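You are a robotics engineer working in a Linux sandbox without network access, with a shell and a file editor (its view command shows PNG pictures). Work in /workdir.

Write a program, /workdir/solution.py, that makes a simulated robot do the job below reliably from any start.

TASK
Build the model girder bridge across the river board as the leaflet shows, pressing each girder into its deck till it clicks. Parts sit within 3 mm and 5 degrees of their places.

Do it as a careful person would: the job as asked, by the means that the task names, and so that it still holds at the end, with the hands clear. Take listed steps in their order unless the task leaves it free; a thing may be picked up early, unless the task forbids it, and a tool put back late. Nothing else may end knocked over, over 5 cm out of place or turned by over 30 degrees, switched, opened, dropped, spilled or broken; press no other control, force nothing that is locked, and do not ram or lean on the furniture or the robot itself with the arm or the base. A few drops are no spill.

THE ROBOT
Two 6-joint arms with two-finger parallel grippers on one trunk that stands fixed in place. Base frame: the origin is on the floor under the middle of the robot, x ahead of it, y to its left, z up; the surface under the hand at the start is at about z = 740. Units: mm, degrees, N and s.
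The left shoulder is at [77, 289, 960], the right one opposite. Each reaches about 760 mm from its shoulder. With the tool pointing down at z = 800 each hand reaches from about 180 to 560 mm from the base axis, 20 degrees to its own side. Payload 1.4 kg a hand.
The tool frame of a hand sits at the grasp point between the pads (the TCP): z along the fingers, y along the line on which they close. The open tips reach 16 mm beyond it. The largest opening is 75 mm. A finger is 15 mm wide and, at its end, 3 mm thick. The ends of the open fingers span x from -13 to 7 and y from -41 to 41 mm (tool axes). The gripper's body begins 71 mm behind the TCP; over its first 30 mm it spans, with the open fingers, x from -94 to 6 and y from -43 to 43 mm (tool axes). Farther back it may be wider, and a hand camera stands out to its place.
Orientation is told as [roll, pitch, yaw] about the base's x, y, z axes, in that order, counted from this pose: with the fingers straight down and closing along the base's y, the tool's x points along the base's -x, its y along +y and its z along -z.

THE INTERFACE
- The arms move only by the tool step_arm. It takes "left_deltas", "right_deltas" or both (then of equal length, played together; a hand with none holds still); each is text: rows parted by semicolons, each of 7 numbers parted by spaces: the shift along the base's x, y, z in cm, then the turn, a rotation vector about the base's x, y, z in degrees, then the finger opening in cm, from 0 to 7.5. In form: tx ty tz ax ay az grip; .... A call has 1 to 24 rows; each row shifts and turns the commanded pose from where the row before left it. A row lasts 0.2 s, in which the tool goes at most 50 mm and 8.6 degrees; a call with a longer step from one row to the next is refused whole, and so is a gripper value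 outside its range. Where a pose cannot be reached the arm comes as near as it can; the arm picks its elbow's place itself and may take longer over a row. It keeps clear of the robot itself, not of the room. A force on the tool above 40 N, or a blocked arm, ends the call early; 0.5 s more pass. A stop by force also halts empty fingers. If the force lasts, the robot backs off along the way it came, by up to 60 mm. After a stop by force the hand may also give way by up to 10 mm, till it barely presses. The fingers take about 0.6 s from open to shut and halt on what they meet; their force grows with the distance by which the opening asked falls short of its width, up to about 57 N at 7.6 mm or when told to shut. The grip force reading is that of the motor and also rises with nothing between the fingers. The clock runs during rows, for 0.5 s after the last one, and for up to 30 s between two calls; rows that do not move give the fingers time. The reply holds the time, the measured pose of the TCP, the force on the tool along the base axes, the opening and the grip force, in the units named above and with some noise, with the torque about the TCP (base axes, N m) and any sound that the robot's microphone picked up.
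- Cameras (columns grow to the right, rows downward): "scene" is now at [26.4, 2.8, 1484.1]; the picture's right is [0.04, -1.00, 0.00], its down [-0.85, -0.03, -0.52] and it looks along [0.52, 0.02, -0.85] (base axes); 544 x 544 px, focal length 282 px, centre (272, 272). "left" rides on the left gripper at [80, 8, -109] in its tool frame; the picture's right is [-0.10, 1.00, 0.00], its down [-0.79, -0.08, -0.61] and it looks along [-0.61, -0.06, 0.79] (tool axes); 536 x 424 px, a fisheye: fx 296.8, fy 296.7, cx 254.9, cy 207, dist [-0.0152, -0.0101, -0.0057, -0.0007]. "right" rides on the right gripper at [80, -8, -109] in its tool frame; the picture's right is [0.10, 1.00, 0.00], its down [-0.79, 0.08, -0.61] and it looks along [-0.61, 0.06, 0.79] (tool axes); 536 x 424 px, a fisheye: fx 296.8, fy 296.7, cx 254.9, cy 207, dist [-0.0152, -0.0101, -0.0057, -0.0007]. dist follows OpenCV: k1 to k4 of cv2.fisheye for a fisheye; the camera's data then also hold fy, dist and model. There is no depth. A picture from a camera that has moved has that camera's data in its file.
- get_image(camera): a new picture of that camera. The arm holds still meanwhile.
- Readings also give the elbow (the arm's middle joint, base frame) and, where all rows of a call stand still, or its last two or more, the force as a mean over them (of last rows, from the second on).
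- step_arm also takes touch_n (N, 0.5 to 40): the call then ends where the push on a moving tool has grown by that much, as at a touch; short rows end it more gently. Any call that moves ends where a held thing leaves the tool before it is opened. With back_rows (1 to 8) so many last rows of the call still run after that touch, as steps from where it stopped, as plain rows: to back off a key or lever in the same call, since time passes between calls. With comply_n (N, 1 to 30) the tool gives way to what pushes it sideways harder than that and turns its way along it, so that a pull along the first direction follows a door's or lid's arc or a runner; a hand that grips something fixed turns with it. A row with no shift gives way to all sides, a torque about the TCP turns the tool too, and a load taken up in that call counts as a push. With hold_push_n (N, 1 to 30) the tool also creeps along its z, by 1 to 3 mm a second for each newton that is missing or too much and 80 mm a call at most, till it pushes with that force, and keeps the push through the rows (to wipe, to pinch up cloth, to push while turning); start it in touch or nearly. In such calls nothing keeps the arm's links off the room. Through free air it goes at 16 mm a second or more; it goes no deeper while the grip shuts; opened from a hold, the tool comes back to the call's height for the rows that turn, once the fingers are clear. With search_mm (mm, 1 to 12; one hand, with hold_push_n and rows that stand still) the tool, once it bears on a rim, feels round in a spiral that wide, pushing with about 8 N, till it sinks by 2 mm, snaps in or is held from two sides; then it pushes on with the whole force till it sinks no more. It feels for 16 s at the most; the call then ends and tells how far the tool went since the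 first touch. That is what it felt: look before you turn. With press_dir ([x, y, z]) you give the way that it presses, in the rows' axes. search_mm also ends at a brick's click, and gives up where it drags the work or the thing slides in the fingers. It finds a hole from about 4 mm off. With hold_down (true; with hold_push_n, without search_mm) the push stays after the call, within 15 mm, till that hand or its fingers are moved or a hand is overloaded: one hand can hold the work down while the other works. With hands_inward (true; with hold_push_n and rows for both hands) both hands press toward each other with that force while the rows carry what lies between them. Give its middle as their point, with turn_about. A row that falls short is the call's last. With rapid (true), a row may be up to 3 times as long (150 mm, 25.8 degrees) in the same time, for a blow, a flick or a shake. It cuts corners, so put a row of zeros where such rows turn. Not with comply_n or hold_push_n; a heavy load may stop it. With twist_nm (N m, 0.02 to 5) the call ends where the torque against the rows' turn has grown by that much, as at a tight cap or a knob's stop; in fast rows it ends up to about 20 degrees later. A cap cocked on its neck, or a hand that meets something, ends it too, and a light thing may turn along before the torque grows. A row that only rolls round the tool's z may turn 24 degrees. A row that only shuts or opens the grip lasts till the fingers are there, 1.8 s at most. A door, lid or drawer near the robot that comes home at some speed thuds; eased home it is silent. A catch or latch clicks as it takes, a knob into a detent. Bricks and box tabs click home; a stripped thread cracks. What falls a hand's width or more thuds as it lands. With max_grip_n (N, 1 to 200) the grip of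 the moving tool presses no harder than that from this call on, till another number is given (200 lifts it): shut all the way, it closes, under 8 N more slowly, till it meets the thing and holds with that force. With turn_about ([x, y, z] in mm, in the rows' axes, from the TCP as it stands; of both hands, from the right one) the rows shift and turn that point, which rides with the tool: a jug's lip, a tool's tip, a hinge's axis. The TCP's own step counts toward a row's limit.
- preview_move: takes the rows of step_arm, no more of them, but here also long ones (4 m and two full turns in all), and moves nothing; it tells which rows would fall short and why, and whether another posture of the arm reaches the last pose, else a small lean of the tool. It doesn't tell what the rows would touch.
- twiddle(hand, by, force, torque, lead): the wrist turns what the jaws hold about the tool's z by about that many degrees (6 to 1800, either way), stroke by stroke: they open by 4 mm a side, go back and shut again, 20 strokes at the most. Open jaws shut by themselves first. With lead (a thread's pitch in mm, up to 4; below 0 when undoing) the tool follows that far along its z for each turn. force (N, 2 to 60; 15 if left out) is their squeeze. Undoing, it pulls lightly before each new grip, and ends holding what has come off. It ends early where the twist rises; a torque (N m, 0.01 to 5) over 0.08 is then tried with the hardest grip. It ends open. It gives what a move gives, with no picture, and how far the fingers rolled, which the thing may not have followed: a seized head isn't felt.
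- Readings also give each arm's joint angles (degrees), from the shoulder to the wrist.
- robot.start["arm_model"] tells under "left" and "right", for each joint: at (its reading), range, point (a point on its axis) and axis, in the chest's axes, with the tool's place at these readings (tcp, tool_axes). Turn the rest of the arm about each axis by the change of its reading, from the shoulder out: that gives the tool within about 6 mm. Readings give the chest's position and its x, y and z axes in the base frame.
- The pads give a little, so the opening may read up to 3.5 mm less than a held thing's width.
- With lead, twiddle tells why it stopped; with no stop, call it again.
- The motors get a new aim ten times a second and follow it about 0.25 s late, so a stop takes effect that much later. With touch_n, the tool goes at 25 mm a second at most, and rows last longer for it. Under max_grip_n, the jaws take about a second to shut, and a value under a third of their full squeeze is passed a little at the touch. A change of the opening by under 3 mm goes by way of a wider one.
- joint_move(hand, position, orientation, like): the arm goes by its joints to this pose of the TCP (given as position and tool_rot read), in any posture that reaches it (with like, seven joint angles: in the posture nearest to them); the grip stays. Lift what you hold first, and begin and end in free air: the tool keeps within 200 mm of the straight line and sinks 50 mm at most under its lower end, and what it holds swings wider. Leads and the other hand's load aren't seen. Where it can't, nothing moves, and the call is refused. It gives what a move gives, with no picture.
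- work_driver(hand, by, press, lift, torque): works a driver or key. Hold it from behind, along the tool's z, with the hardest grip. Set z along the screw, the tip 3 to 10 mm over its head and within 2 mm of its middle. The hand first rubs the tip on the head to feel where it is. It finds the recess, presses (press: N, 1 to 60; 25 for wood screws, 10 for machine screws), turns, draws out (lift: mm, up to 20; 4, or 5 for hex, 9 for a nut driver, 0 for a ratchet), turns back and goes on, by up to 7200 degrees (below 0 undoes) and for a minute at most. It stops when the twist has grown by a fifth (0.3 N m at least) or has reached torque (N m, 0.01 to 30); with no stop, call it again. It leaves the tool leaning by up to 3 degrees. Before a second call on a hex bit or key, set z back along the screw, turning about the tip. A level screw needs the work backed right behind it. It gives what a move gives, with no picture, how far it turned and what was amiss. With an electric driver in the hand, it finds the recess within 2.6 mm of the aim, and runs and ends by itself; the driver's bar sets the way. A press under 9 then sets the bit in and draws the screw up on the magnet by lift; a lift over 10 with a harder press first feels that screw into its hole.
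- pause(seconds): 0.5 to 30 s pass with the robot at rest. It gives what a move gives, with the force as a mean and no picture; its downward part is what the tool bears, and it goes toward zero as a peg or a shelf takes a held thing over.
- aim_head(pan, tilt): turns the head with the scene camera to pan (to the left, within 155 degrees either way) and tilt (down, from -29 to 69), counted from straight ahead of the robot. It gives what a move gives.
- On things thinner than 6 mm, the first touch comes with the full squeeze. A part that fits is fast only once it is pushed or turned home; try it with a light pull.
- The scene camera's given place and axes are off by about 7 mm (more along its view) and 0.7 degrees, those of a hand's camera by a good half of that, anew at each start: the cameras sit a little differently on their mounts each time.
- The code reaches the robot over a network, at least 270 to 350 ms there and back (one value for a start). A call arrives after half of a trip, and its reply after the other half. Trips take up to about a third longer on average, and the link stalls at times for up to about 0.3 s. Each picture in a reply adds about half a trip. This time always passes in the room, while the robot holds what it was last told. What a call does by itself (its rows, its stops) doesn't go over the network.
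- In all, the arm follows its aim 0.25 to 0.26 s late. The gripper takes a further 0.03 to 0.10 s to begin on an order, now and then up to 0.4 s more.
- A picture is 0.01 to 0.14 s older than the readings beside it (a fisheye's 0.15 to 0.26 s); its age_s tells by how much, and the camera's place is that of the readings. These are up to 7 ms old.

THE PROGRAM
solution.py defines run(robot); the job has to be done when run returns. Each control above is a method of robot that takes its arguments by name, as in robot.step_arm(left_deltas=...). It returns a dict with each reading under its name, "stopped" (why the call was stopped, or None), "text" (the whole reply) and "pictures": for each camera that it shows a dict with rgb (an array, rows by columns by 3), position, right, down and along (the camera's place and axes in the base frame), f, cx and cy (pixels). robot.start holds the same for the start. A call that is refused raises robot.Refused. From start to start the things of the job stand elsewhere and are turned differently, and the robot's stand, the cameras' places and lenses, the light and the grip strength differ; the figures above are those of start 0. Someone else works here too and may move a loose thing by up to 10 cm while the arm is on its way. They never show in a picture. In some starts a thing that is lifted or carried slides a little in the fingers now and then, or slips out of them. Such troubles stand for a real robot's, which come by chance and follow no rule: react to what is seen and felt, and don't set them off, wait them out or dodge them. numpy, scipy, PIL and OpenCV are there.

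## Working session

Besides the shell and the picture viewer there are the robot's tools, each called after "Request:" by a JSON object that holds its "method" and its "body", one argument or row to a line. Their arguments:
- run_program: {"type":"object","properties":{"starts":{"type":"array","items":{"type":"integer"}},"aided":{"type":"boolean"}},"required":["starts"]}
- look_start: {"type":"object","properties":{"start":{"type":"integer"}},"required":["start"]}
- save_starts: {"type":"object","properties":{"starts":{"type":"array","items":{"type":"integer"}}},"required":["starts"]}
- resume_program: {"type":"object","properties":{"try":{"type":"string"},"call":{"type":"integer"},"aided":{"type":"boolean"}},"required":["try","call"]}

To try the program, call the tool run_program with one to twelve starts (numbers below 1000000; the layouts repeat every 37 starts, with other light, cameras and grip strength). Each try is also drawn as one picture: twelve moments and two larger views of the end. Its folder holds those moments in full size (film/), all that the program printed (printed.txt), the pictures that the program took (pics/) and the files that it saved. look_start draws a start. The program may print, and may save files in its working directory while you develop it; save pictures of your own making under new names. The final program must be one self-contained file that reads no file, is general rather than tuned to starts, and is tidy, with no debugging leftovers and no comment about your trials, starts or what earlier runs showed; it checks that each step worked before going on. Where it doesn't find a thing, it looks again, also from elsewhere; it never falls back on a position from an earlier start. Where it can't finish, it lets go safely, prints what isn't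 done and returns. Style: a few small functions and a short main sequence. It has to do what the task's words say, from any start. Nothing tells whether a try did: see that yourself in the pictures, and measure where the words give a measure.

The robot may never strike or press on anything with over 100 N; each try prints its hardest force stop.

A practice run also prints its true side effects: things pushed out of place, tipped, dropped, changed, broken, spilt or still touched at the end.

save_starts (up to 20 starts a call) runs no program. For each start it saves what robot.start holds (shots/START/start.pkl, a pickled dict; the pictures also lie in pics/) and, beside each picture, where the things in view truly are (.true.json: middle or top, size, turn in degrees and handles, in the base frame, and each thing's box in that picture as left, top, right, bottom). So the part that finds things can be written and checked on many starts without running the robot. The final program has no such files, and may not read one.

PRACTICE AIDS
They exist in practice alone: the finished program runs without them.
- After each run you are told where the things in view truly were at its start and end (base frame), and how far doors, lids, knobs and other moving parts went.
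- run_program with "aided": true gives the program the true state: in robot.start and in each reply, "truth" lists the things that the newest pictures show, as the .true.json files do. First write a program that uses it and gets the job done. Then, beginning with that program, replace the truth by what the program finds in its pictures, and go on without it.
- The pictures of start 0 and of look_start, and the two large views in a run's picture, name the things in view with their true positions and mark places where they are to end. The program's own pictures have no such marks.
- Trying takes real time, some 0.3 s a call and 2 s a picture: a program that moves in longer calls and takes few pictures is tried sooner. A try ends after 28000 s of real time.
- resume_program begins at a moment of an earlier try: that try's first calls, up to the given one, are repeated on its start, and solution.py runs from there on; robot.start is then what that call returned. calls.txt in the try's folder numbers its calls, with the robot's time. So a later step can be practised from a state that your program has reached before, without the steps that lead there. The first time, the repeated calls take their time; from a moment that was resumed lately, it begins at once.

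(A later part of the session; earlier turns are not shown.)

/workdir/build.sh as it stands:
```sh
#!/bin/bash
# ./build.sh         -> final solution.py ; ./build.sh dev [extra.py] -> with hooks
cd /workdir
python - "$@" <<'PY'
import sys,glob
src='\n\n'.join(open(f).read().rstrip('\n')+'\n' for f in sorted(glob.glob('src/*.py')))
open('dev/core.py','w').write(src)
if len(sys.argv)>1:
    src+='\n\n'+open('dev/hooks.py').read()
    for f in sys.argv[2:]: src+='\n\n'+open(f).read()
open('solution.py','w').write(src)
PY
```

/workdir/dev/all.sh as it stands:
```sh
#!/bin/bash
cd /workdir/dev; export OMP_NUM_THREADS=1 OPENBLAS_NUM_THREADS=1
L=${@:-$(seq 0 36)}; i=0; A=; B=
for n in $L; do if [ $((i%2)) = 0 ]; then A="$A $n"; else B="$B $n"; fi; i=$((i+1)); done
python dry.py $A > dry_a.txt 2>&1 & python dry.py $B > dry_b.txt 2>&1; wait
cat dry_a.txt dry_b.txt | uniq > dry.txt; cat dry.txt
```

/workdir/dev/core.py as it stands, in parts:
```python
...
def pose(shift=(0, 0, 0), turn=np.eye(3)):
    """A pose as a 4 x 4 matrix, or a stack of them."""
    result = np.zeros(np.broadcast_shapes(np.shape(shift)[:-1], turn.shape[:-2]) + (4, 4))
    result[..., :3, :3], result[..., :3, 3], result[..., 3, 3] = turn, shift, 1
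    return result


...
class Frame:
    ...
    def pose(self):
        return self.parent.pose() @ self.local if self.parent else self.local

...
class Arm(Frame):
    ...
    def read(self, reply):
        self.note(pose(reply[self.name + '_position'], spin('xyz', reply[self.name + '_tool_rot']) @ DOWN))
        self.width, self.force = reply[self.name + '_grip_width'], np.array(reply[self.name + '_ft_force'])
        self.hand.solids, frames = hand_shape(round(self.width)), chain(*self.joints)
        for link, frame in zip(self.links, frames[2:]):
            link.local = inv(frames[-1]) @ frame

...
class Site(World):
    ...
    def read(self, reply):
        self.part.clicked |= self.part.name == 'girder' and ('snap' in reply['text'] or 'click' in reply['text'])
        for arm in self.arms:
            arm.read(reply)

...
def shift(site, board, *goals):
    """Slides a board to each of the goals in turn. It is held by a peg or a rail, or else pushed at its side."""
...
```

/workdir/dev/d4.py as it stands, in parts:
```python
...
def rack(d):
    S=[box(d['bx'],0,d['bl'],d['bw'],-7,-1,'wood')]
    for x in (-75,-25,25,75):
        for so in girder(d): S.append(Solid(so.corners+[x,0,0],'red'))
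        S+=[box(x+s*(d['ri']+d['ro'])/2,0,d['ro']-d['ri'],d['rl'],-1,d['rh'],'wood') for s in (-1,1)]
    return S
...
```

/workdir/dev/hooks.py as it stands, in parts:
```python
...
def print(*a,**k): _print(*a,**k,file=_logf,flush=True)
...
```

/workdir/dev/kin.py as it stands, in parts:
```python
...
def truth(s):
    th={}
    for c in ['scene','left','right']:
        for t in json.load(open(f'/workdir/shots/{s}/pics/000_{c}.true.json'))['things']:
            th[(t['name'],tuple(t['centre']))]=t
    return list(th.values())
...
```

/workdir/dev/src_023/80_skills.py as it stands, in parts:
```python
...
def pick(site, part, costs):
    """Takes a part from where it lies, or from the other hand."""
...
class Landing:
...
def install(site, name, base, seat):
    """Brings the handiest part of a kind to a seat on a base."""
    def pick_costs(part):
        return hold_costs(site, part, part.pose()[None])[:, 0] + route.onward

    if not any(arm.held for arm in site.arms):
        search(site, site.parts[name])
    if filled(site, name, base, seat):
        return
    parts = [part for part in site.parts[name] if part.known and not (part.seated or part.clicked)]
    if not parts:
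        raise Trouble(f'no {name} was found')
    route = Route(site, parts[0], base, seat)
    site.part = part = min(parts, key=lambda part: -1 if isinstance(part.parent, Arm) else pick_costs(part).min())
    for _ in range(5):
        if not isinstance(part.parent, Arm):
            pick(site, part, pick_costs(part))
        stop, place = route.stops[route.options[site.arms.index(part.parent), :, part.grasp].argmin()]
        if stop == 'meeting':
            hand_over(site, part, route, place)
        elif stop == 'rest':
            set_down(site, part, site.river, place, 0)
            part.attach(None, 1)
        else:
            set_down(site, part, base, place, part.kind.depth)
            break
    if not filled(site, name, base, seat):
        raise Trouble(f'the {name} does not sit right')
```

```bash
cd /workdir; grep -v 'Trying again' dev/dry.txt | uniq | awk '!s[$0]++' | cut -c1-300 | head -60; python - <<'E'
import sys; sys.path.insert(0,'dev')
from kin import *
for n in range(37):
    th=truth(n); r=[t for t in th if t['name']=='river board'][0]; k=[t for t in th if t['name']=='girder board']
    print(n,r['centre'][:2],round(r['yaw']),[(t['centre'][:2],round(t['yaw'])) for t in k])
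E
```

```text
1 x635 riv L9 drag-92 drag+13 abu L15 abu R3 abu L0 foo L6 pie L4 dec L11 dec L6 
  >> girder [589. -54. 818.] picks [array([0., 4.]), array([ 1., inf]), array([12., inf]), array([12., inf])] seat [10.  3.] 
        0 [-2.7 25.9 67.5] z [ 1.  -0.1 -0. ] x [-0.1 -1.   0. ] q [ 41.  62.  -1. -62. -48. -88.] room 12 
        1 [-4.9 46.7 67. ] z [ 0.1 -0.9 -0.5] x [-0.1  0.5 -0.9] q [-21.  57. -37.  32. -49.  51.] room 15 gir R17 gir L3 
  >> girder [569.8 129.  818. ] picks [array([ 1., inf]), array([12., inf]), array([11., inf])] seat [9. 0.] 
        0 [  2.7 -25.9  67.5] z [1.  0.1 0. ] x [ 0.1 -1.  -0. ] q [ 51.  73. -25. -49. -47. -89.] room 23 
        1 [ 0.  0. 67.] z [ 0.1 -0.9 -0.5] x [-0.1  0.5 -0.9] q [ -7.  49. -27.  46. -55.  73.] room 28 gir R23 gir L2 rac R2 drag-94 drag+13 
  >> girder [542.2 -59.  818. ] picks [array([ 1., 29.]), array([ 3., inf])] seat [4. 0.] 
        0 [-2.5 23.9 67. ] z [-0.1  0.9 -0.5] x [-0.1  0.5  0.9] q [ 10.  64. -39.  56.  59. 102.] room 7 
        1 [ 0.  0. 67.] z [ 0.1 -0.9 -0.5] x [-0.1  0.5 -0.9] q [-28.  50. -23.  18. -44.  43.] room 14 gir R12 
  >> girder [523. 124. 818.] picks [array([ 3., inf])] seat [9. 0.] 
        0 [-2.7 25.9 67.5] z [1.  0.1 0. ] x [ 0.1 -1.  -0. ] q [ 58.  75. -29. -47. -54. -89.] room 30 
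        1 [ 0.  0. 67.] z [ 0.1 -0.8 -0.6] x [-0.1  0.6 -0.8] q [-11.  38. -12.  43. -45.  71.] room 18 
   FAILED the girder cannot be reached | rows 1823 cpu 46
9 x647 riv R8 drag-104 drag+13 abu L16 abu R0 abu L0 foo L16 pie R4 dec R4 dec L8 
  >> girder [584.3   9.6 818. ] picks [array([ 0., inf]), array([ 2., inf]), array([inf, inf]), array([inf, inf])] seat [5. 9.] 
        0 [ -2.5 -46.9  67. ] z [ 0.   0.9 -0.5] x [-0.  -0.5 -0.9] q [ 12.  61. -45.  47.  59. -59.] room 15 
        1 [ 1.3 24.  67. ] z [-0.1 -1.  -0.2] x [ 0.   0.2 -1. ] q [ -9.  60. -32.  21. -78.  52.] room 23 gir R29 gir L12 
  >> girder [ 574.7 -174.1  818. ] picks [array([ 2., inf]), array([inf, inf]), array([inf, inf])] seat [5. 9.] 
        0 [ 2.5 46.9 67. ] z [ 0.   0.9 -0.5] x [0.  0.5 0.9] q [ -2.  66. -39.  59.  63.  95.] room 9 
        1 [ 1.4 26.  67.5] z [ 1.  -0.2  0. ] x [ 0.2  1.  -0. ] q [-51.  72. -25. -52.  40.  89.] room 20 gir R18 rac R3 drag-90 drag+13 
  >> girder [537.3  12.1 818. ] picks [array([ 1., inf]), array([inf, inf])] seat [0. 0.] 
        0 [ 0. -0. 67.] z [ 0.   0.9 -0.5] x [-0.  -0.5 -0.9] q [ 19.  50. -23.  29.  55. -49.] room 14 
        1 [ 0.  0. 67.] z [-0.  -0.9 -0.5] x [ 0.   0.5 -0.9] q [-16.  50. -27.  39. -58.  61.] room 14 gir R8 
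  >> girder [ 527.7 -171.6  818. ] picks [array([inf, inf])] seat [2. 9.] 
        0 [ 1.3 24.  67. ] z [ 0.   0.8 -0.6] x [0.  0.6 0.8] q [ -3.  52. -18.  56.  53.  92.] room 11 
        1 [ -1.4 -26.   67.5] z [ 1.  -0.2  0. ] x [ 0.2  1.  -0. ] q [-58.  76. -33. -47.  47.  89.] room 30 
   FAILED the girder cannot be reached | rows 1781 cpu 44
0 [565.0, 21.0] -91 [([518.0, -373.0], -76)]
1 [635.0, 35.0] -84 [([564.0, -329.0], -98)]
2 [472.0, 133.0] -87 [([405.0, -247.0], -99)]
3 [579.0, -77.0] -92 [([523.0, -451.0], -85)]
4 [452.0, -23.0] -89 [([376.0, -381.0], -92)]
5 [594.0, -20.0] -92 [([528.0, -374.0], -91)]
6 [570.0, 80.0] -90 [([524.0, -306.0], -71)]
7 [579.0, 24.0] -89 [([517.0, -350.0], -77)]
8 [597.0, 74.0] -87 [([522.0, -307.0], -107)]
9 [647.0, -81.0] -93 [([560.0, -454.0], -101)]
10 [589.0, 32.0] -94 [([519.0, -373.0], -89)]
11 [594.0, 17.0] -91 [([515.0, -349.0], -100)]
12 [498.0, 137.0] -86 [([424.0, -274.0], -102)]
13 [501.0, -14.0] -90 [([423.0, -387.0], -87)]
14 [583.0, -14.0] -94 [([516.0, -383.0], -79)]
15 [483.0, 79.0] -86 [([410.0, -325.0], -106)]
16 [584.0, -23.0] -91 [([517.0, -399.0], -105)]
17 [591.0, -12.0] -90 [([523.0, -409.0], -82)]
18 [488.0, -24.0] -90 [([422.0, -393.0], -85)]
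19 [589.0, -78.0] -90 [([526.0, -426.0], -86)]
20 [587.0, 40.0] -88 [([518.0, -371.0], -100)]
21 [638.0, 34.0] -91 [([565.0, -332.0], -90)]
22 [530.0, 75.0] -89 [([461.0, -291.0], -89)]
23 [482.0, -33.0] -89 [([422.0, -388.0], -91)]
24 [626.0, 29.0] 89 [([569.0, -357.0], -85)]
25 [581.0, 78.0] -92 [([530.0, -310.0], -100)]
26 [584.0, 139.0] -89 [([522.0, -237.0], -105)]
27 [570.0, -72.0] -91 [([512.0, -446.0], -87)]
28 [570.0, 130.0] -90 [([506.0, -235.0], -98)]
29 [600.0, -6.0] -90 [([529.0, -393.0], -85)]
30 [551.0, -30.0] -90 [([477.0, -416.0], -93)]
31 [589.0, 78.0] 82 [([513.0, -307.0], -78)]
32 [600.0, -66.0] -87 [([506.0, -472.0], -93)]
33 [564.0, -19.0] -91 [([528.0, -402.0], -82)]
34 [604.0, 79.0] -87 [([517.0, -327.0], -93)]
35 [594.0, -20.0] -92 [([508.0, -399.0], -96)]
36 [531.0, 134.0] -91 [([458.0, -273.0], -107)]
```

```bash
cd /workdir; python - <<'E'
import re
p='src/80_skills.py'; s=open(p).read()
s=s.replace("""    for _ in range(5):
        if not isinstance(part.parent, Arm):
            pick(site, part, pick_costs(part))
""","""    if part.parent is site.rack and pick_costs(part).min() > route.onward.min() + 35:
        shift(site, site.rack, max(site.rack.pose()[0, 3] - 28, 400))
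        site.part = part
    for _ in range(5):
        if not isinstance(part.parent, Arm):
            pick(site, part, pick_costs(part))
""")
open(p,'w').write(s)
E
./build.sh dev; SEED=2 dev/all.sh 1 9 | cut -c1-400 | tail -20
```

```text
1 x635 riv L9 drag-92 drag+13 abu L15 abu R3 abu L0 foo L6 pie L4 dec L11 dec L6 gir R17 gir L3 gir R23 gir L2 rac R2 drag-94 drag+13 gir R12 rac R1 drag-28 gir R22 gir L1 bra L43 bra L8 rac R2 drag+77 riv L6 drag+47 | rows 2461 cpu 25
9 x647 riv R8 drag-104 drag+13 abu L16 abu R0 abu L0 foo L16 pie R4 dec R4 dec L8 gir R29 gir L12 gir R18 rac R3 drag-90 drag+13 gir R8 rac R1 drag-28 gir R5 bra L20 bra R8 rac R2 drag+73 riv R6 drag+59 | rows 2366 cpu 24
```

```bash
cd /workdir; mkdir -p dev/dr && cp dev/core.py dev/dr/core_024.py; (SEED=3 nice -n 19 dev/all.sh > dev/dry3.txt 2>&1 &)
```

```text
(no output)
```

Request:
{"method": "run_program", "body": {
  "starts": [5,26,1,24],
  "aided": true
}}

```text
start 5: the program ran to its end; ended at 836 s after 468 calls; force stops 0; side effects: bridge deck2 is still touched; picture: runs/024_start5/film.png
truly, at the start (base frame, mm): river board middle [594.0, -20.0, 755.0], turned -92.0 degrees; stone abutment middle [473.0, 492.0, 773.0], turned 11.0 degrees; stone abutment middle [398.0, 307.0, 779.0], turned 122.0 degrees; pointed pier footing middle [299.0, 284.0, 754.0], turned -16.0 degrees; stone pier middle [679.0, 266.0, 762.0], turned 71.0 degrees; top bracing middle [342.0, -95.0, 757.0], turned -90.0 degrees; top bracing middle [342.0, 55.0, 757.0], turned -90.0 degrees; bridge deck middle [428.0, -128.0, 760.0], turned -90.0 degrees; bridge deck middle [428.0, 88.0, 760.0], turned -90.0 degrees; lattice girder middle [453.0, -373.0, 787.0], turned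 -91.0 degrees; lattice girder middle [503.0, -374.0, 787.0], turned -91.0 degrees; lattice girder middle [553.0, -375.0, 787.0], turned -91.0 degrees; lattice girder middle [603.0, -375.0, 787.0], turned -91.0 degrees; deck board middle [385.0, -20.0, 746.0], turned -90.0 degrees; masonry board middle [495.0, 320.0, 743.0], turned -90.0 degrees; girder board middle [528.0, -374.0, 750.0], turned -91.0 degrees
truly, at the end (base frame, mm): river board middle [562.0, -19.0, 755.0], turned -92.0 degrees; stone abutment middle [555.0, -201.0, 793.0], turned -92.0 degrees; stone abutment middle [569.0, 162.0, 793.0], turned 88.0 degrees; pointed pier footing middle [562.0, -19.0, 774.0], turned 88.0 degrees; stone pier middle [562.0, -19.0, 802.0], turned 88.0 degrees; top bracing middle [342.0, -95.0, 757.0], turned -90.0 degrees; top bracing middle [342.0, 55.0, 757.0], turned -90.0 degrees; bridge deck middle [558.0, -111.0, 823.0], turned -92.0 degrees; bridge deck middle [413.0, 7.0, 888.0], turned -90.0 degrees; lattice girder middle [453.0, -373.0, 787.0], turned -91.0 degrees; lattice girder middle [503.0, -374.0, 787.0], turned -91.0 degrees; lattice girder middle [553.0, -375.0, 787.0], turned -91.0 degrees; lattice girder middle [603.0, -375.0, 787.0], turned -91.0 degrees; deck board middle [385.0, -20.0, 746.0], turned -90.0 degrees; masonry board middle [495.0, 320.0, 743.0], turned -90.0 degrees; girder board middle [528.0, -374.0, 750.0], turned -91.0 degrees
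troubles 6 seated 5
ENDED Abort('too many troubles')
calls 468 t 835.7 cpu 130

start 26: the program ran to its end; ended at 901 s after 522 calls; force stops 0; side effects: bridge girder2 is still touched; picture: runs/024_start26/film.png
truly, at the start (base frame, mm): river board middle [584.0, 139.0, 755.0], turned -89.0 degrees; stone abutment middle [417.0, 476.0, 779.0], turned 167.0 degrees; stone abutment middle [619.0, 514.0, 779.0], turned 78.0 degrees; pointed pier footing middle [492.0, 470.0, 760.0], turned 0.0 degrees; stone pier middle [478.0, 640.0, 762.0], turned -30.0 degrees; top bracing middle [356.0, 47.0, 757.0], turned -85.0 degrees; top bracing middle [343.0, 196.0, 757.0], turned -85.0 degrees; bridge deck middle [445.0, 22.0, 760.0], turned -85.0 degrees; bridge deck middle [425.0, 237.0, 760.0], turned -85.0 degrees; lattice girder middle [449.0, -217.0, 787.0], turned -105.0 degrees; lattice girder middle [498.0, -230.0, 787.0], turned -105.0 degrees; lattice girder middle [546.0, -244.0, 787.0], turned -105.0 degrees; lattice girder middle [594.0, -257.0, 787.0], turned -105.0 degrees; deck board middle [392.0, 126.0, 746.0], turned -85.0 degrees; masonry board middle [512.0, 470.0, 743.0], turned -90.0 degrees; girder board middle [522.0, -237.0, 750.0], turned -105.0 degrees
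truly, at the end (base frame, mm): river board middle [559.0, 136.0, 755.0], turned -86.0 degrees; stone abutment middle [572.0, -46.0, 793.0], turned -86.0 degrees; stone abutment middle [546.0, 318.0, 793.0], turned 94.0 degrees; pointed pier footing middle [559.0, 136.0, 774.0], turned -86.0 degrees; stone pier middle [560.0, 136.0, 802.0], turned -86.0 degrees; top bracing middle [344.0, 49.0, 757.0], turned -87.0 degrees; top bracing middle [336.0, 199.0, 757.0], turned -88.0 degrees; bridge deck middle [553.0, 228.0, 823.0], turned -86.0 degrees; bridge deck middle [566.0, 44.0, 823.0], turned -86.0 degrees; lattice girder middle [589.0, 45.0, 859.0], turned -86.0 degrees; lattice girder middle [423.0, -36.0, 887.0], turned -126.0 degrees; lattice girder middle [553.0, -261.0, 787.0], turned -104.0 degrees; lattice girder middle [602.0, -273.0, 787.0], turned -104.0 degrees; deck board middle [382.0, 126.0, 746.0], turned -88.0 degrees; girder board middle [529.0, -255.0, 750.0], turned -104.0 degrees; bridge leaflet middle [795.0, 230.0, 873.0], turned -84.0 degrees
troubles 6 seated 7
ENDED Abort('too many troubles')
calls 522 t 900.9 cpu 163

start 1: the program ran to its end; ended at 1420 s after 808 calls; force stops 0; side effects: bridge steel is still touched; picture: runs/024_start1/film.png
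truly, at the start (base frame, mm): river board middle [635.0, 35.0, 755.0], turned -84.0 degrees; stone abutment middle [429.0, 312.0, 779.0], turned -105.0 degrees; stone abutment middle [374.0, 420.0, 773.0], turned -131.0 degrees; pointed pier footing middle [505.0, 470.0, 759.0], turned 158.0 degrees; stone pier middle [355.0, 322.0, 762.0], turned 2.0 degrees; top bracing middle [392.0, -45.0, 757.0], turned -90.0 degrees; top bracing middle [392.0, 105.0, 757.0], turned -90.0 degrees; bridge deck middle [478.0, -78.0, 760.0], turned -90.0 degrees; bridge deck middle [478.0, 138.0, 760.0], turned -90.0 degrees; lattice girder middle [490.0, -319.0, 787.0], turned -98.0 degrees; lattice girder middle [540.0, -326.0, 787.0], turned -98.0 degrees; lattice girder middle [589.0, -332.0, 787.0], turned -98.0 degrees; lattice girder middle [639.0, -339.0, 787.0], turned -98.0 degrees; deck board middle [435.0, 30.0, 746.0], turned -90.0 degrees; masonry board middle [545.0, 370.0, 743.0], turned -90.0 degrees; girder board middle [564.0, -329.0, 750.0], turned -98.0 degrees
truly, at the end (base frame, mm): river board middle [551.0, 30.0, 755.0], turned -86.0 degrees; stone abutment middle [563.0, -152.0, 793.0], turned -86.0 degrees; stone abutment middle [539.0, 211.0, 793.0], turned 94.0 degrees; pointed pier footing middle [551.0, 30.0, 774.0], turned 93.0 degrees; stone pier middle [551.0, 30.0, 802.0], turned -87.0 degrees; top bracing middle [558.0, -62.0, 896.0], turned -86.0 degrees; top bracing middle [545.0, 120.0, 896.0], turned -86.0 degrees; bridge deck middle [558.0, -62.0, 823.0], turned -86.0 degrees; bridge deck middle [545.0, 121.0, 823.0], turned -86.0 degrees; lattice girder middle [581.0, -60.0, 859.0], turned -86.0 degrees; lattice girder middle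 [569.0, 122.0, 859.0], turned -86.0 degrees; lattice girder middle [534.0, -63.0, 859.0], turned -86.0 degrees; lattice girder middle [522.0, 119.0, 859.0], turned -86.0 degrees; girder board middle [479.0, -331.0, 751.0], turned -98.0 degrees; deck board middle [383.0, 26.0, 746.0], turned -86.0 degrees; masonry board middle [545.0, 370.0, 743.0], turned -90.0 degrees
troubles 6 seated 12
ENDED Abort('too many troubles')
calls 808 t 1419.8 cpu 237

start 24: the program ran to its end; ended at 922 s after 527 calls; force stops 0; side effects: bridge girder2 is still touched; picture: runs/024_start24/film.png
truly, at the start (base frame, mm): river board middle [626.0, 29.0, 755.0], turned 89.0 degrees; stone abutment middle [711.0, 394.0, 773.0], turned -169.0 degrees; stone abutment middle [389.0, 339.0, 760.0], turned 179.0 degrees; pointed pier footing middle [524.0, 394.0, 760.0], turned -165.0 degrees; stone pier middle [381.0, 442.0, 762.0], turned 171.0 degrees; top bracing middle [392.0, -45.0, 757.0], turned -90.0 degrees; top bracing middle [392.0, 105.0, 757.0], turned -90.0 degrees; bridge deck middle [478.0, -78.0, 760.0], turned -90.0 degrees; bridge deck middle [478.0, 138.0, 760.0], turned -90.0 degrees; lattice girder middle [494.0, -364.0, 787.0], turned -85.0 degrees; lattice girder middle [544.0, -359.0, 787.0], turned -85.0 degrees; lattice girder middle [594.0, -355.0, 787.0], turned -85.0 degrees; lattice girder middle [643.0, -350.0, 787.0], turned -85.0 degrees; deck board middle [435.0, 30.0, 746.0], turned -90.0 degrees; masonry board middle [545.0, 370.0, 743.0], turned -90.0 degrees; girder board middle [569.0, -357.0, 750.0], turned -85.0 degrees
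truly, at the end (base frame, mm): river board middle [543.0, 33.0, 755.0], turned 90.0 degrees; stone abutment middle [544.0, 215.0, 793.0], turned 89.0 degrees; stone abutment middle [542.0, -149.0, 793.0], turned -90.0 degrees; pointed pier footing middle [543.0, 33.0, 774.0], turned -91.0 degrees; stone pier middle [543.0, 32.0, 802.0], turned 90.0 degrees; top bracing middle [339.0, -49.0, 757.0], turned -91.0 degrees; top bracing middle [342.0, 102.0, 757.0], turned -92.0 degrees; bridge deck middle [543.0, -60.0, 823.0], turned -91.0 degrees; bridge deck middle [544.0, 125.0, 823.0], turned 90.0 degrees; lattice girder middle [566.0, -60.0, 859.0], turned 90.0 degrees; lattice girder middle [395.0, -2.0, 897.0], turned 61.0 degrees; lattice girder middle [593.0, -355.0, 787.0], turned -85.0 degrees; lattice girder middle [643.0, -350.0, 787.0], turned -85.0 degrees; deck board middle [378.0, 25.0, 746.0], turned -91.0 degrees; girder board middle [569.0, -357.0, 750.0], turned -85.0 degrees; masonry board middle [545.0, 370.0, 743.0], turned -90.0 degrees
troubles 6 seated 7
ENDED Abort('too many troubles')
calls 527 t 921.2 cpu 146
```

```bash
cd /workdir; for s in 5 26 1 24; do echo "#### $s"; grep -n '==\|STOP\|TEXT\|Trying\|TRUTH\|LOST\|built\|Stopped' runs/024_start$s/log.txt | cut -c1-200; done; cat dev/dry3.txt | cut -c1-330
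```

```text
#### 5
109:== install abutment [0 -182.6 20] call 142 t 239.4 cpu 45
161:== install abutment [0 182.6 20] call 203 t 343.1 cpu 59
188:== install footing [0 0 20] call 232 t 390.8 cpu 67
199:   STOP 250 stopped in row 13 (right hand): the held thing left the tool; the commanded pose is now the measured one
200:Trying again: the right arm was stopped in row 13 (right hand): the held thing left the tool; the commanded pose is now the measured one.
201:   TRUTH [([381.0, 198.0, 767.0], -16.0, 25)]
206:   TRUTH [([381.0, 198.0, 767.0], -16.0, 25)]
207:== install footing [0 0 20] call 262 t 453.3 cpu 74
223:Trying again: the fingers missed the footing.
224:   TRUTH [([394.0, 190.0, 760.0], -16.0, 0)]
229:   TRUTH [([396.0, 187.0, 760.0], -14.0, 0)]
230:== install footing [0 0 20] call 293 t 515.6 cpu 83
256:== install pier [0 0 40] call 321 t 566.6 cpu 93
282:== install deck [0 -92 76] call 353 t 619.2 cpu 102
312:== install deck [0 92 76] call 389 t 682.0 cpu 111
319:Trying again: the left hand bears on something.
320:   TRUTH [([558.0, -111.0, 823.0], -92.0, 0), ([431.0, 81.0, 760.0], -98.0, 0)]
325:   TRUTH [([558.0, -111.0, 823.0], -92.0, 0), ([431.0, 81.0, 760.0], -98.0, 0)]
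326:== install deck [0 92 76] call 410 t 723.7 cpu 116
332:Trying again: the left hand bears on something.
333:   TRUTH [([558.0, -111.0, 823.0], -92.0, 0), ([431.0, 81.0, 760.0], -98.0, 0)]
337:   TRUTH [([558.0, -111.0, 823.0], -92.0, 0), ([431.0, 81.0, 760.0], -98.0, 0)]
338:== install deck [0 92 76] call 426 t 755.8 cpu 121
344:Trying again: the left hand bears on something.
345:   TRUTH [([558.0, -111.0, 823.0], -92.0, 0), ([431.0, 81.0, 760.0], -98.0, 0)]
349:   TRUTH [([558.0, -111.0, 823.0], -92.0, 0), ([431.0, 81.0, 760.0], -98.0, 0)]
350:== install deck [0 92 76] call 440 t 785.8 cpu 125
371:Trying again: the deck is not where it was.
372:   TRUTH [([558.0, -111.0, 823.0], -92.0, 0), ([413.0, 7.0, 888.0], -90.0, 1)]
#### 26
97:== install abutment [0 -182.6 20] call 122 t 190.6 cpu 44
148:== install abutment [0 182.6 20] call 176 t 286.1 cpu 59
174:== install footing [0 0 20] call 204 t 332.9 cpu 66
178:Trying again: the footing is not where it was.
179:   TRUTH [([555.0, 452.0, 760.0], 4.0, 0)]
183:   TRUTH [([555.0, 452.0, 760.0], 4.0, 0)]
184:== install footing [0 0 20] call 213 t 354.5 cpu 73
245:== install pier [0 0 40] call 274 t 450.1 cpu 90
271:== install deck [0 -92 76] call 300 t 497.7 cpu 101
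312:== install deck [0 92 76] call 339 t 561.8 cpu 112
342:== install girder [23.5 0 2] call 376 t 631.5 cpu 122
345:   TEXT 380 ["left hand would fall short: row 22, 23, 24 (row 22: the arm would meet the robot's body; short by 7.0 mm and 3.0 degrees; no clear posture reaches the last pose from here; it does wi
346:   TEXT 381 ["left hand would fall short: row 22, 23, 24 (row 22: the arm would meet the robot's body; short by 10.0 mm and 8.0 degrees; no clear posture reaches the last pose from here; it does w
347:   TEXT 382 ["left hand would fall short: row 22, 23, 24 (row 22: the arm would meet the robot's body; short by 12.0 mm and 3.0 degrees; no clear posture reaches the last pose from here; it does w
348:   TEXT 383 ["left hand would fall short: row 21, 22, 23, 24 (row 21: the arm would meet the robot's body; short by 16.0 mm and 9.0 degrees; no clear posture reaches the last pose from here; it do
349:   TEXT 384 ["left hand would fall short: row 22, 23, 24 (row 22: the arm would meet the robot's body; short by 8.0 mm and 3.0 degrees; no clear posture reaches the last pose from here; it does wi
350:   TEXT 385 ["left hand would fall short: row 23, 24 (row 23: the arm would meet the robot's body; short by 22.0 mm and 3.0 degrees; no clear posture reaches the last pose from here; it does with 
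351:Trying again: the left arm finds no way.
352:   TRUTH [([449.0, -217.0, 787.0], -105.0, 0), ([498.0, -230.0, 787.0], -105.0, 0), ([546.0, -244.0, 787.0], -105.0, 0), ([594.0, -257.0, 787.0], -105.0, 0)]
360:   TRUTH [([449.0, -217.0, 787.0], -105.0, 0), ([498.0, -230.0, 787.0], -105.0, 0), ([546.0, -244.0, 787.0], -105.0, 0), ([594.0, -257.0, 787.0], -105.0, 0)]
361:== install girder [23.5 0 2] call 397 t 667.9 cpu 128
369:Trying again: the girder is not where it was.
370:   TRUTH [([461.0, -238.0, 788.0], -104.0, 12), ([504.0, -247.0, 787.0], -104.0, 0), ([552.0, -258.0, 787.0], -104.0, 0), ([601.0, -271.0, 787.0], -104.0, 0)]
381:   TRUTH [([462.0, -241.0, 787.0], -104.0, 10), ([505.0, -249.0, 787.0], -104.0, 0), ([554.0, -261.0, 787.0], -104.0, 0), ([603.0, -273.0, 787.0], -104.0, 0)]
382:== install girder [23.5 0 2] call 423 t 719.5 cpu 140
409:   TEXT 449 ['heard: snap']
415:== install girder [23.5 0 2] call 454 t 778.8 cpu 152
437:Trying again: the fingers missed the girder.
438:   TRUTH [([589.0, 45.0, 859.0], -86.0, 0), ([426.0, -36.0, 887.0], -126.0, 8), ([553.0, -261.0, 787.0], -104.0, 0), ([602.0, -273.0, 787.0], -104.0, 0)]
439:   TRUTH [([589.0, 45.0, 859.0], -86.0, 0), ([414.0, -19.0, 910.0], -121.0, 10), ([553.0, -261.0, 787.0], -104.0, 0), ([602.0, -273.0, 787.0], -104.0, 0)]
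440:== install girder [23.5 0 2] call 491 t 845.8 cpu 158
445:Trying again: the girder cannot be reached.
446:   TRUTH [([589.0, 45.0, 859.0], -86.0, 0), ([413.0, -5.0, 898.0], -119.0, 7), ([553.0, -261.0, 787.0], -104.0, 0), ([602.0, -273.0, 787.0], -104.0, 0)]
447:   TRUTH [([589.0, 45.0, 859.0], -86.0, 0), ([414.0, -3.0, 919.0], -119.0, 7), ([553.0, -261.0, 787.0], -104.0, 0), ([602.0, -273.0, 787.0], -104.0, 0)]
448:== install girder [23.5 0 2] call 501 t 865.4 cpu 160
461:Trying again: the fingers missed the girder.
462:   TRUTH [([589.0, 45.0, 859.0], -86.0, 0), ([423.0, -36.0, 887.0], -126.0, 9), ([553.0, -261.0, 787.0], -104.0, 0), ([602.0, -273.0, 787.0], -104.0, 0)]
#### 1
117:== install abutment [0 -182.6 20] call 155 t 232.2 cpu 50
169:== install abutment [0 182.6 20] call 212 t 325.7 cpu 64
205:   STOP 258 stopped in row 21 (left hand): the held thing left the tool; the commanded pose is now the measured one
206:Trying again: the left arm was stopped in row 21 (left hand): the held thing left the tool; the commanded pose is now the measured one.
207:   TRUTH [([563.0, -152.0, 793.0], -86.0, 0), ([547.0, 192.0, 799.0], 78.0, 9)]
212:   TRUTH [([563.0, -152.0, 793.0], -86.0, 0), ([552.0, 187.0, 793.0], 97.0, 0)]
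213:== install footing [0 0 20] call 269 t 427.0 cpu 76
239:== install abutment [0 182.6 20] call 297 t 478.2 cpu 86
265:== install pier [0 0 40] call 325 t 520.7 cpu 95
291:== install deck [0 -92 76] call 351 t 568.9 cpu 105
321:== install deck [0 92 76] call 384 t 627.0 cpu 114
330:Trying again: the left hand bears on something.
331:   TRUTH [([557.0, -62.0, 823.0], -86.0, 0), ([425.0, 137.0, 760.0], -88.0, 0)]
336:   TRUTH [([557.0, -62.0, 823.0], -86.0, 0), ([425.0, 137.0, 760.0], -88.0, 0)]
337:== install deck [0 92 76] call 409 t 674.6 cpu 119
366:== install girder [23.5 0 2] call 440 t 730.0 cpu 128
372:Trying again: the girder is not where it was.
373:   TRUTH [([490.0, -319.0, 787.0], -98.0, 0), ([540.0, -326.0, 787.0], -98.0, 0), ([589.0, -332.0, 787.0], -98.0, 0), ([639.0, -339.0, 787.0], -98.0, 0)]
381:   TRUTH [([490.0, -319.0, 787.0], -98.0, 0), ([540.0, -326.0, 787.0], -98.0, 0), ([589.0, -332.0, 787.0], -98.0, 0), ([639.0, -339.0, 787.0], -98.0, 0)]
382:== install girder [23.5 0 2] call 461 t 774.0 cpu 136
422:   TEXT 508 ['heard: snap']
428:== install girder [23.5 0 2] call 513 t 870.0 cpu 149
436:Trying again: the girder is not where it was.
437:   TRUTH [([490.0, -319.0, 787.0], -98.0, 0), ([569.0, 123.0, 859.0], -86.0, 0), ([589.0, -332.0, 787.0], -98.0, 0), ([639.0, -339.0, 787.0], -98.0, 0)]
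445:   TRUTH [([490.0, -319.0, 787.0], -98.0, 0), ([569.0, 123.0, 859.0], -86.0, 0), ([589.0, -332.0, 787.0], -98.0, 0), ([639.0, -339.0, 787.0], -98.0, 0)]
446:== install girder [23.5 0 2] call 538 t 920.6 cpu 157
453:Trying again: the girder is not where it was.
454:   TRUTH [([490.0, -319.0, 787.0], -98.0, 0), ([569.0, 123.0, 859.0], -86.0, 0), ([589.0, -332.0, 787.0], -98.0, 0), ([639.0, -339.0, 787.0], -98.0, 0)]
462:   TRUTH [([490.0, -319.0, 787.0], -98.0, 0), ([569.0, 123.0, 859.0], -86.0, 0), ([589.0, -332.0, 787.0], -98.0, 0), ([639.0, -339.0, 787.0], -98.0, 0)]
463:== install girder [23.5 0 2] call 560 t 961.6 cpu 164
492:   TEXT 590 ['heard: snap']
520:== install girder [-23.5 0 2] call 632 t 1084.0 cpu 185
548:   TEXT 658 ['heard: snap']
554:== install girder [-23.5 0 2] call 663 t 1143.2 cpu 197
595:   TEXT 715 ['heard: snap']
601:== install bracing [0 0 75] call 720 t 1251.7 cpu 210
635:== install bracing [0 0 75] call 754 t 1316.7 cpu 221
693:Trying again: the fingers missed the rack.
694:   TRUTH [([479.0, -331.0, 751.0], -98.0, 0)]
#### 24
109:== install abutment [0 -182.6 20] call 145 t 228.1 cpu 47
161:== install abutment [0 182.6 20] call 207 t 331.7 cpu 61
213:== install footing [0 0 20] call 265 t 426.7 cpu 75
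239:== install pier [0 0 40] call 291 t 472.5 cpu 85
265:== install deck [0 -92 76] call 318 t 521.1 cpu 95
272:Trying again: the right hand bears on something.
273:   TRUTH [([430.0, -77.0, 760.0], -90.0, 0), ([433.0, 138.0, 760.0], -91.0, 0)]
278:   TRUTH [([430.0, -77.0, 760.0], -90.0, 0), ([433.0, 138.0, 760.0], -91.0, 0)]
279:== install deck [0 92 76] call 341 t 568.4 cpu 100
285:Trying again: the left hand bears on something.
286:   TRUTH [([430.0, -77.0, 760.0], -90.0, 0), ([433.0, 138.0, 760.0], -91.0, 0)]
291:   TRUTH [([430.0, -77.0, 760.0], -90.0, 0), ([433.0, 138.0, 760.0], -91.0, 0)]
292:== install deck [0 -92 76] call 357 t 600.8 cpu 105
302:Trying again: the deck is not where it was.
303:   TRUTH [([402.0, -101.0, 769.0], -93.0, 8), ([429.0, 132.0, 760.0], -92.0, 0)]
304:   TRUTH [([402.0, -103.0, 793.0], -93.0, 9), ([429.0, 132.0, 760.0], -92.0, 0)]
305:== install deck [0 -92 76] call 376 t 632.9 cpu 108
325:== install deck [0 92 76] call 395 t 664.8 cpu 115
355:== install girder [23.5 0 2] call 432 t 736.1 cpu 124
384:   TEXT 464 ['heard: snap']
390:== install girder [-23.5 0 2] call 469 t 811.0 cpu 136
404:Trying again: the girder cannot be reached.
405:   TRUTH [([566.0, -60.0, 859.0], 90.0, 0), ([394.0, -5.0, 897.0], 60.0, 1), ([593.0, -355.0, 787.0], -85.0, 0), ([643.0, -350.0, 787.0], -85.0, 0)]
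406:   TRUTH [([566.0, -60.0, 859.0], 90.0, 0), ([396.0, -4.0, 918.0], 60.0, 1), ([593.0, -355.0, 787.0], -85.0, 0), ([643.0, -350.0, 787.0], -85.0, 0)]
407:== install girder [-23.5 0 2] call 493 t 860.6 cpu 141
420:Trying again: the fingers missed the girder.
421:   TRUTH [([566.0, -60.0, 859.0], 90.0, 0), ([409.0, -33.0, 890.0], 53.0, 8), ([593.0, -355.0, 787.0], -85.0, 0), ([643.0, -350.0, 787.0], -85.0, 0)]
422:   TRUTH [([566.0, -60.0, 859.0], 90.0, 0), ([395.0, -15.0, 912.0], 59.0, 10), ([593.0, -355.0, 787.0], -85.0, 0), ([643.0, -350.0, 787.0], -85.0, 0)]
423:== install girder [-23.5 0 2] call 519 t 905.1 cpu 144
428:Trying again: the girder cannot be reached.
429:   TRUTH [([566.0, -60.0, 859.0], 90.0, 0), ([395.0, -2.0, 897.0], 61.0, 7), ([593.0, -355.0, 787.0], -85.0, 0), ([643.0, -350.0, 787.0], -85.0, 0)]
0 x565 riv L5 drag-43 drag+13 abu L13 abu R2 abu L19 abu L0 foo L3 pie L1 dec R4 dec L2 gir R2 gir R16 gir L2 rac R1 drag-56 drag+13 gir R1 gir R15 gir L3 bra R9 bra L9 | rows 2368 cpu 28
2 x472 abu L0 abu L14 abu L1 foo L16 foo L3 pie L0 dec L1 dec L1 gir L1 gir L9 gir R1 gir R18 gir L3 bra L4 bra L3 | rows 1994 cpu 30
4 x452 abu L10 abu R0 abu L6 foo L9 pie L1 dec R1 dec L1 gir R1 gir R1 gir R1 gir R1 bra L13 bra R13 | rows 1931 cpu 31
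6 x570 riv L4 drag-48 drag+13 abu L10 abu R0 abu L11 foo L5 pie L1 dec L7 dec L4 gir R4 gir L18 rac R1 drag-56 drag+13 gir R1 gir R26 gir L9 bra L9 bra L9 | rows 2050 cpu 28
8 x597 riv L5 drag-56 drag+13 abu L11 abu R0 abu L5 foo L5 pie L1 dec R8 dec L2 gir R16 gir L3 gir R28 gir L5 rac R1 drag-56 drag+13 gir R4 gir R17 gir L2 bra R21 bra L3 | rows 2194 cpu 28
10 x589 riv L5 drag-56 drag+13 abu L15 abu R3 abu L26 abu L0 foo L3 pie L2 dec R5 dec L16 gir R3 rac R2 drag-28 gir R47 gir L19 rac R1 drag-28 drag+13 gir R1 gir R30 gir L8 bra R5 bra L27 | rows 2429 cpu 29
12 x498 abu L11 abu R1 abu L0 foo L3 pie L11 pie L0 dec L1 dec L1 gir L3 gir R22 gir L7 gir R1 gir L14 bra L5 bra L4 | rows 2009 cpu 29
14 x583 riv R6 drag-56 drag+13 abu L12 abu R1 abu L12 foo L6 pie L3 dec R3 dec L10 gir R10 gir R3 rac R1 drag-54 drag+13 gir R8 gir R2 bra L18 bra R3 | rows 2016 cpu 27
16 x584 riv R5 drag-56 drag+13 abu L12 abu R1 abu L26 abu R13 abu L0 foo L10 pie L3 dec R3 dec L12 gir R21 gir L4 gir R3 rac R2 drag-55 drag+13 gir R16 gir R8 bra L12 bra R4 | rows 2284 cpu 26
18 x488 abu L10 abu R0 abu L13 abu L1 foo L17 foo R4 pie L1 dec R1 dec L1 gir R3 gir R1 gir R1 gir R1 bra L4 bra R4 | rows 2142 cpu 29
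20 x587 riv L5 drag-56 drag+13 abu L16 abu R0 abu L16 abu L0 foo L3 pie L1 dec R5 dec L3 gir R5 gir R24 gir L3 rac R2 drag-56 drag+13 gir R4 gir R24 gir L4 bra R11 bra L4 | rows 2254 cpu 27
22 x530 abu L12 abu R0 abu L0 foo L3 pie L1 dec R6 dec L3 gir R5 gir L18 gir R4 gir R25 gir L5 bra R11 bra L6 | rows 1898 cpu 26
24 x626 riv L8 drag-83 drag+13 abu L13 abu R0 abu L20 abu L0 foo L5 pie L3 dec R6 dec L3 gir R4 gir R32 gir L17 rac R2 drag-99 drag+13 gir R1 gir R21 gir L4 bra R9 bra L10 rac R1 drag+54 riv L6 drag+38 | rows 2549 cpu 26
26 x584 riv L3 drag-56 drag+13 abu L2 abu L15 abu L2 foo L2 pie L1 dec L4 dec L4 gir R8 gir R32 gir L19 rac R1 drag-56 drag+13 gir R4 gir R29 gir L7 bra L5 bra L7 | rows 2079 cpu 29
28 x570 riv L3 drag-48 drag+13 abu L11 abu L0 foo L3 pie L0 dec L4 dec L5 gir L7 gir L19 rac R1 drag-44 drag+13 gir R3 rac R1 drag-28 gir R39 gir L15 bra L4 bra L9 rac R1 drag+27 | rows 1910 cpu 28
30 x551 riv R4 drag-29 drag+13 abu L11 abu R0 abu L16 abu L0 foo L8 pie L3 dec R3 dec L4 gir R16 gir L2 gir R1 gir R4 gir R2 bra L9 bra R8 | rows 2207 cpu 29
32 x600 riv R5 drag-57 drag+13 abu L12 abu R1 abu L2 foo L17 pie L19 pie R1 dec R6 dec L8 gir R15 gir L2 gir R42 gir L17 rac R1 drag-44 drag+13 gir R5 gir R5 bra L11 bra R13 | rows 2393 cpu 26
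34 x604 riv L5 drag-61 drag+13 abu L16 abu R0 abu L36 abu R12 abu L0 foo L5 pie L2 dec R7 dec L4 gir L16 gir L23 rac R2 drag-55 drag+13 gir R9 gir R35 gir L9 bra L23 bra R4 bra L7 | rows 2371 cpu 27
36 x531 abu L12 abu R2 abu L1 foo L3 pie L0 dec L4 dec L4 gir L7 gir L20 gir R2 gir R25 gir L8 bra L4 bra L20 | rows 1952 cpu 27
1 x635 riv L9 drag-92 drag+13 abu L16 abu R3 abu L0 foo L6 pie L5 dec L11 dec L6 gir R16 gir L2 gir R18 gir L3 rac R2 drag-94 drag+13 gir R7 gir R24 gir L2 bra L43 bra L7 rac R1 drag+49 riv L6 drag+47 | rows 2420 cpu 26
3 x579 riv R4 drag-56 drag+13 abu L15 abu R0 abu L17 abu L0 foo L15 pie R7 dec R2 dec R11 gir R6 gir R4 rac R2 drag-56 drag+13 gir R1 gir R1 bra L12 bra R3 | rows 2151 cpu 28
5 x594 riv R6 drag-56 drag+13 abu L11 abu R1 abu L0 foo L11 pie L6 dec R4 dec L4 gir L22 gir R4 rac R2 drag-58 drag+13 gir R19 gir L3 gir R5 bra L20 bra R6 | rows 2099 cpu 26
7 x579 riv L5 drag-56 drag+13 abu L13 abu R2 abu L0 foo L3 pie L2 dec R4 dec L2 gir R2 gir R16 gir L2 rac R1 drag-55 drag+13 gir R1 gir R17 gir L3 bra R9 bra L4 | rows 2276 cpu 29
9 x647 riv R8 drag-104 drag+13 abu L16 abu R0 abu L0 foo L17 pie R3 dec R3 dec R9 gir R10 gir R8 rac R2 drag-90 drag+13 gir R5 rac R1 drag-28 gir R4 bra R9 bra R7 rac R1 drag+73 riv R6 drag+59 | rows 2277 cpu 27
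11 x594 riv L6 drag-56 drag+13 abu L11 abu R0 abu L17 abu L0 foo L7 pie L14 dec R5 dec L7 gir R3 gir R30 gir L16 rac R2 drag-53 drag+13 gir R3 gir R27 gir L4 bra R7 bra L12 | rows 2211 cpu 28
13 x501 abu L10 abu R0 abu L0 foo L3 pie L1 dec R1 dec L3 gir R7 gir R1 gir R1 gir R1 bra L6 bra R4 | rows 1926 cpu 28
15 x483 abu L10 abu R0 abu L16 abu L0 foo L4 pie L1 dec L1 dec L1 gir R3 gir R16 gir L2 gir R1 gir R16 gir L3 bra L5 bra L2 | rows 2070 cpu 29
17 x591 riv R6 drag-56 drag+13 abu L12 abu R1 abu L16 abu L0 foo L7 pie L4 dec R2 dec L5 gir R15 gir R4 rac R1 drag-56 drag+13 gir R6 gir R1 bra L9 bra R5 | rows 2160 cpu 27
19 x589 riv R4 drag-56 drag+13 abu L13 abu R1 abu L0 foo L16 pie L8 dec R2 dec L7 gir R4 gir R8 rac R2 drag-56 drag+13 gir R1 gir R3 bra R5 bra R8 | rows 2032 cpu 26
21 x638 riv L9 drag-95 drag+13 abu L12 abu R0 abu L20 abu L0 foo L4 pie L2 dec R6 dec L4 gir R8 rac R2 drag-28 gir R50 gir L21 rac R2 drag-67 drag+13 gir R3 gir R29 gir L7 bra R13 bra L16 rac R1 drag+50 riv L6 drag+50 | rows 2567 cpu 28
23 x482 abu L10 abu R0 abu L16 abu L0 foo L3 pie L2 dec R1 dec L1 gir R5 gir R1 gir R2 gir R1 bra L4 bra R4 | rows 2006 cpu 29
25 x581 riv L4 drag-56 drag+13 abu L6 abu L0 foo L3 pie L1 dec L5 dec L5 gir R5 gir R33 gir L19 rac R1 drag-60 drag+13 gir R2 gir R30 gir L6 bra L7 bra L8 | rows 1980 cpu 27
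27 x570 riv R4 drag-48 drag+13 abu L12 abu R2 abu L0 foo L13 pie L6 dec R3 dec L6 gir R7 gir R6 rac R1 drag-50 drag+13 gir R4 gir R2 bra L11 bra R6 | rows 2097 cpu 28
29 x600 riv R8 drag-57 drag+13 abu L20 abu R9 abu L16 abu L0 foo L11 pie L19 pie L2 dec R3 dec L3 gir R22 gir L8 gir R5 rac R1 drag-59 drag+13 gir R10 gir R2 bra L14 bra R6 | rows 2255 cpu 26
31 x589 riv L4 drag-56 drag+13 abu L6 abu L0 foo L3 pie L1 dec L3 
   !! Trying again: the deck cannot be reached. 
   FAILED the deck cannot be reached | rows 726 cpu 21
33 x564 riv R5 drag-42 drag+13 abu L11 abu R0 abu L0 foo L8 pie L3 dec R2 dec L13 gir R8 gir R2 rac R1 drag-58 drag+13 gir R5 gir R1 bra L8 bra R5 | rows 2036 cpu 27
35 x594 riv R6 drag-56 drag+13 abu L11 abu R1 abu L0 foo L9 pie L3 dec R4 dec L8 gir R27 gir L8 gir R3 rac R1 drag-46 drag+13 gir R10 gir R4 bra L15 bra R5 | rows 2140 cpu 25
```

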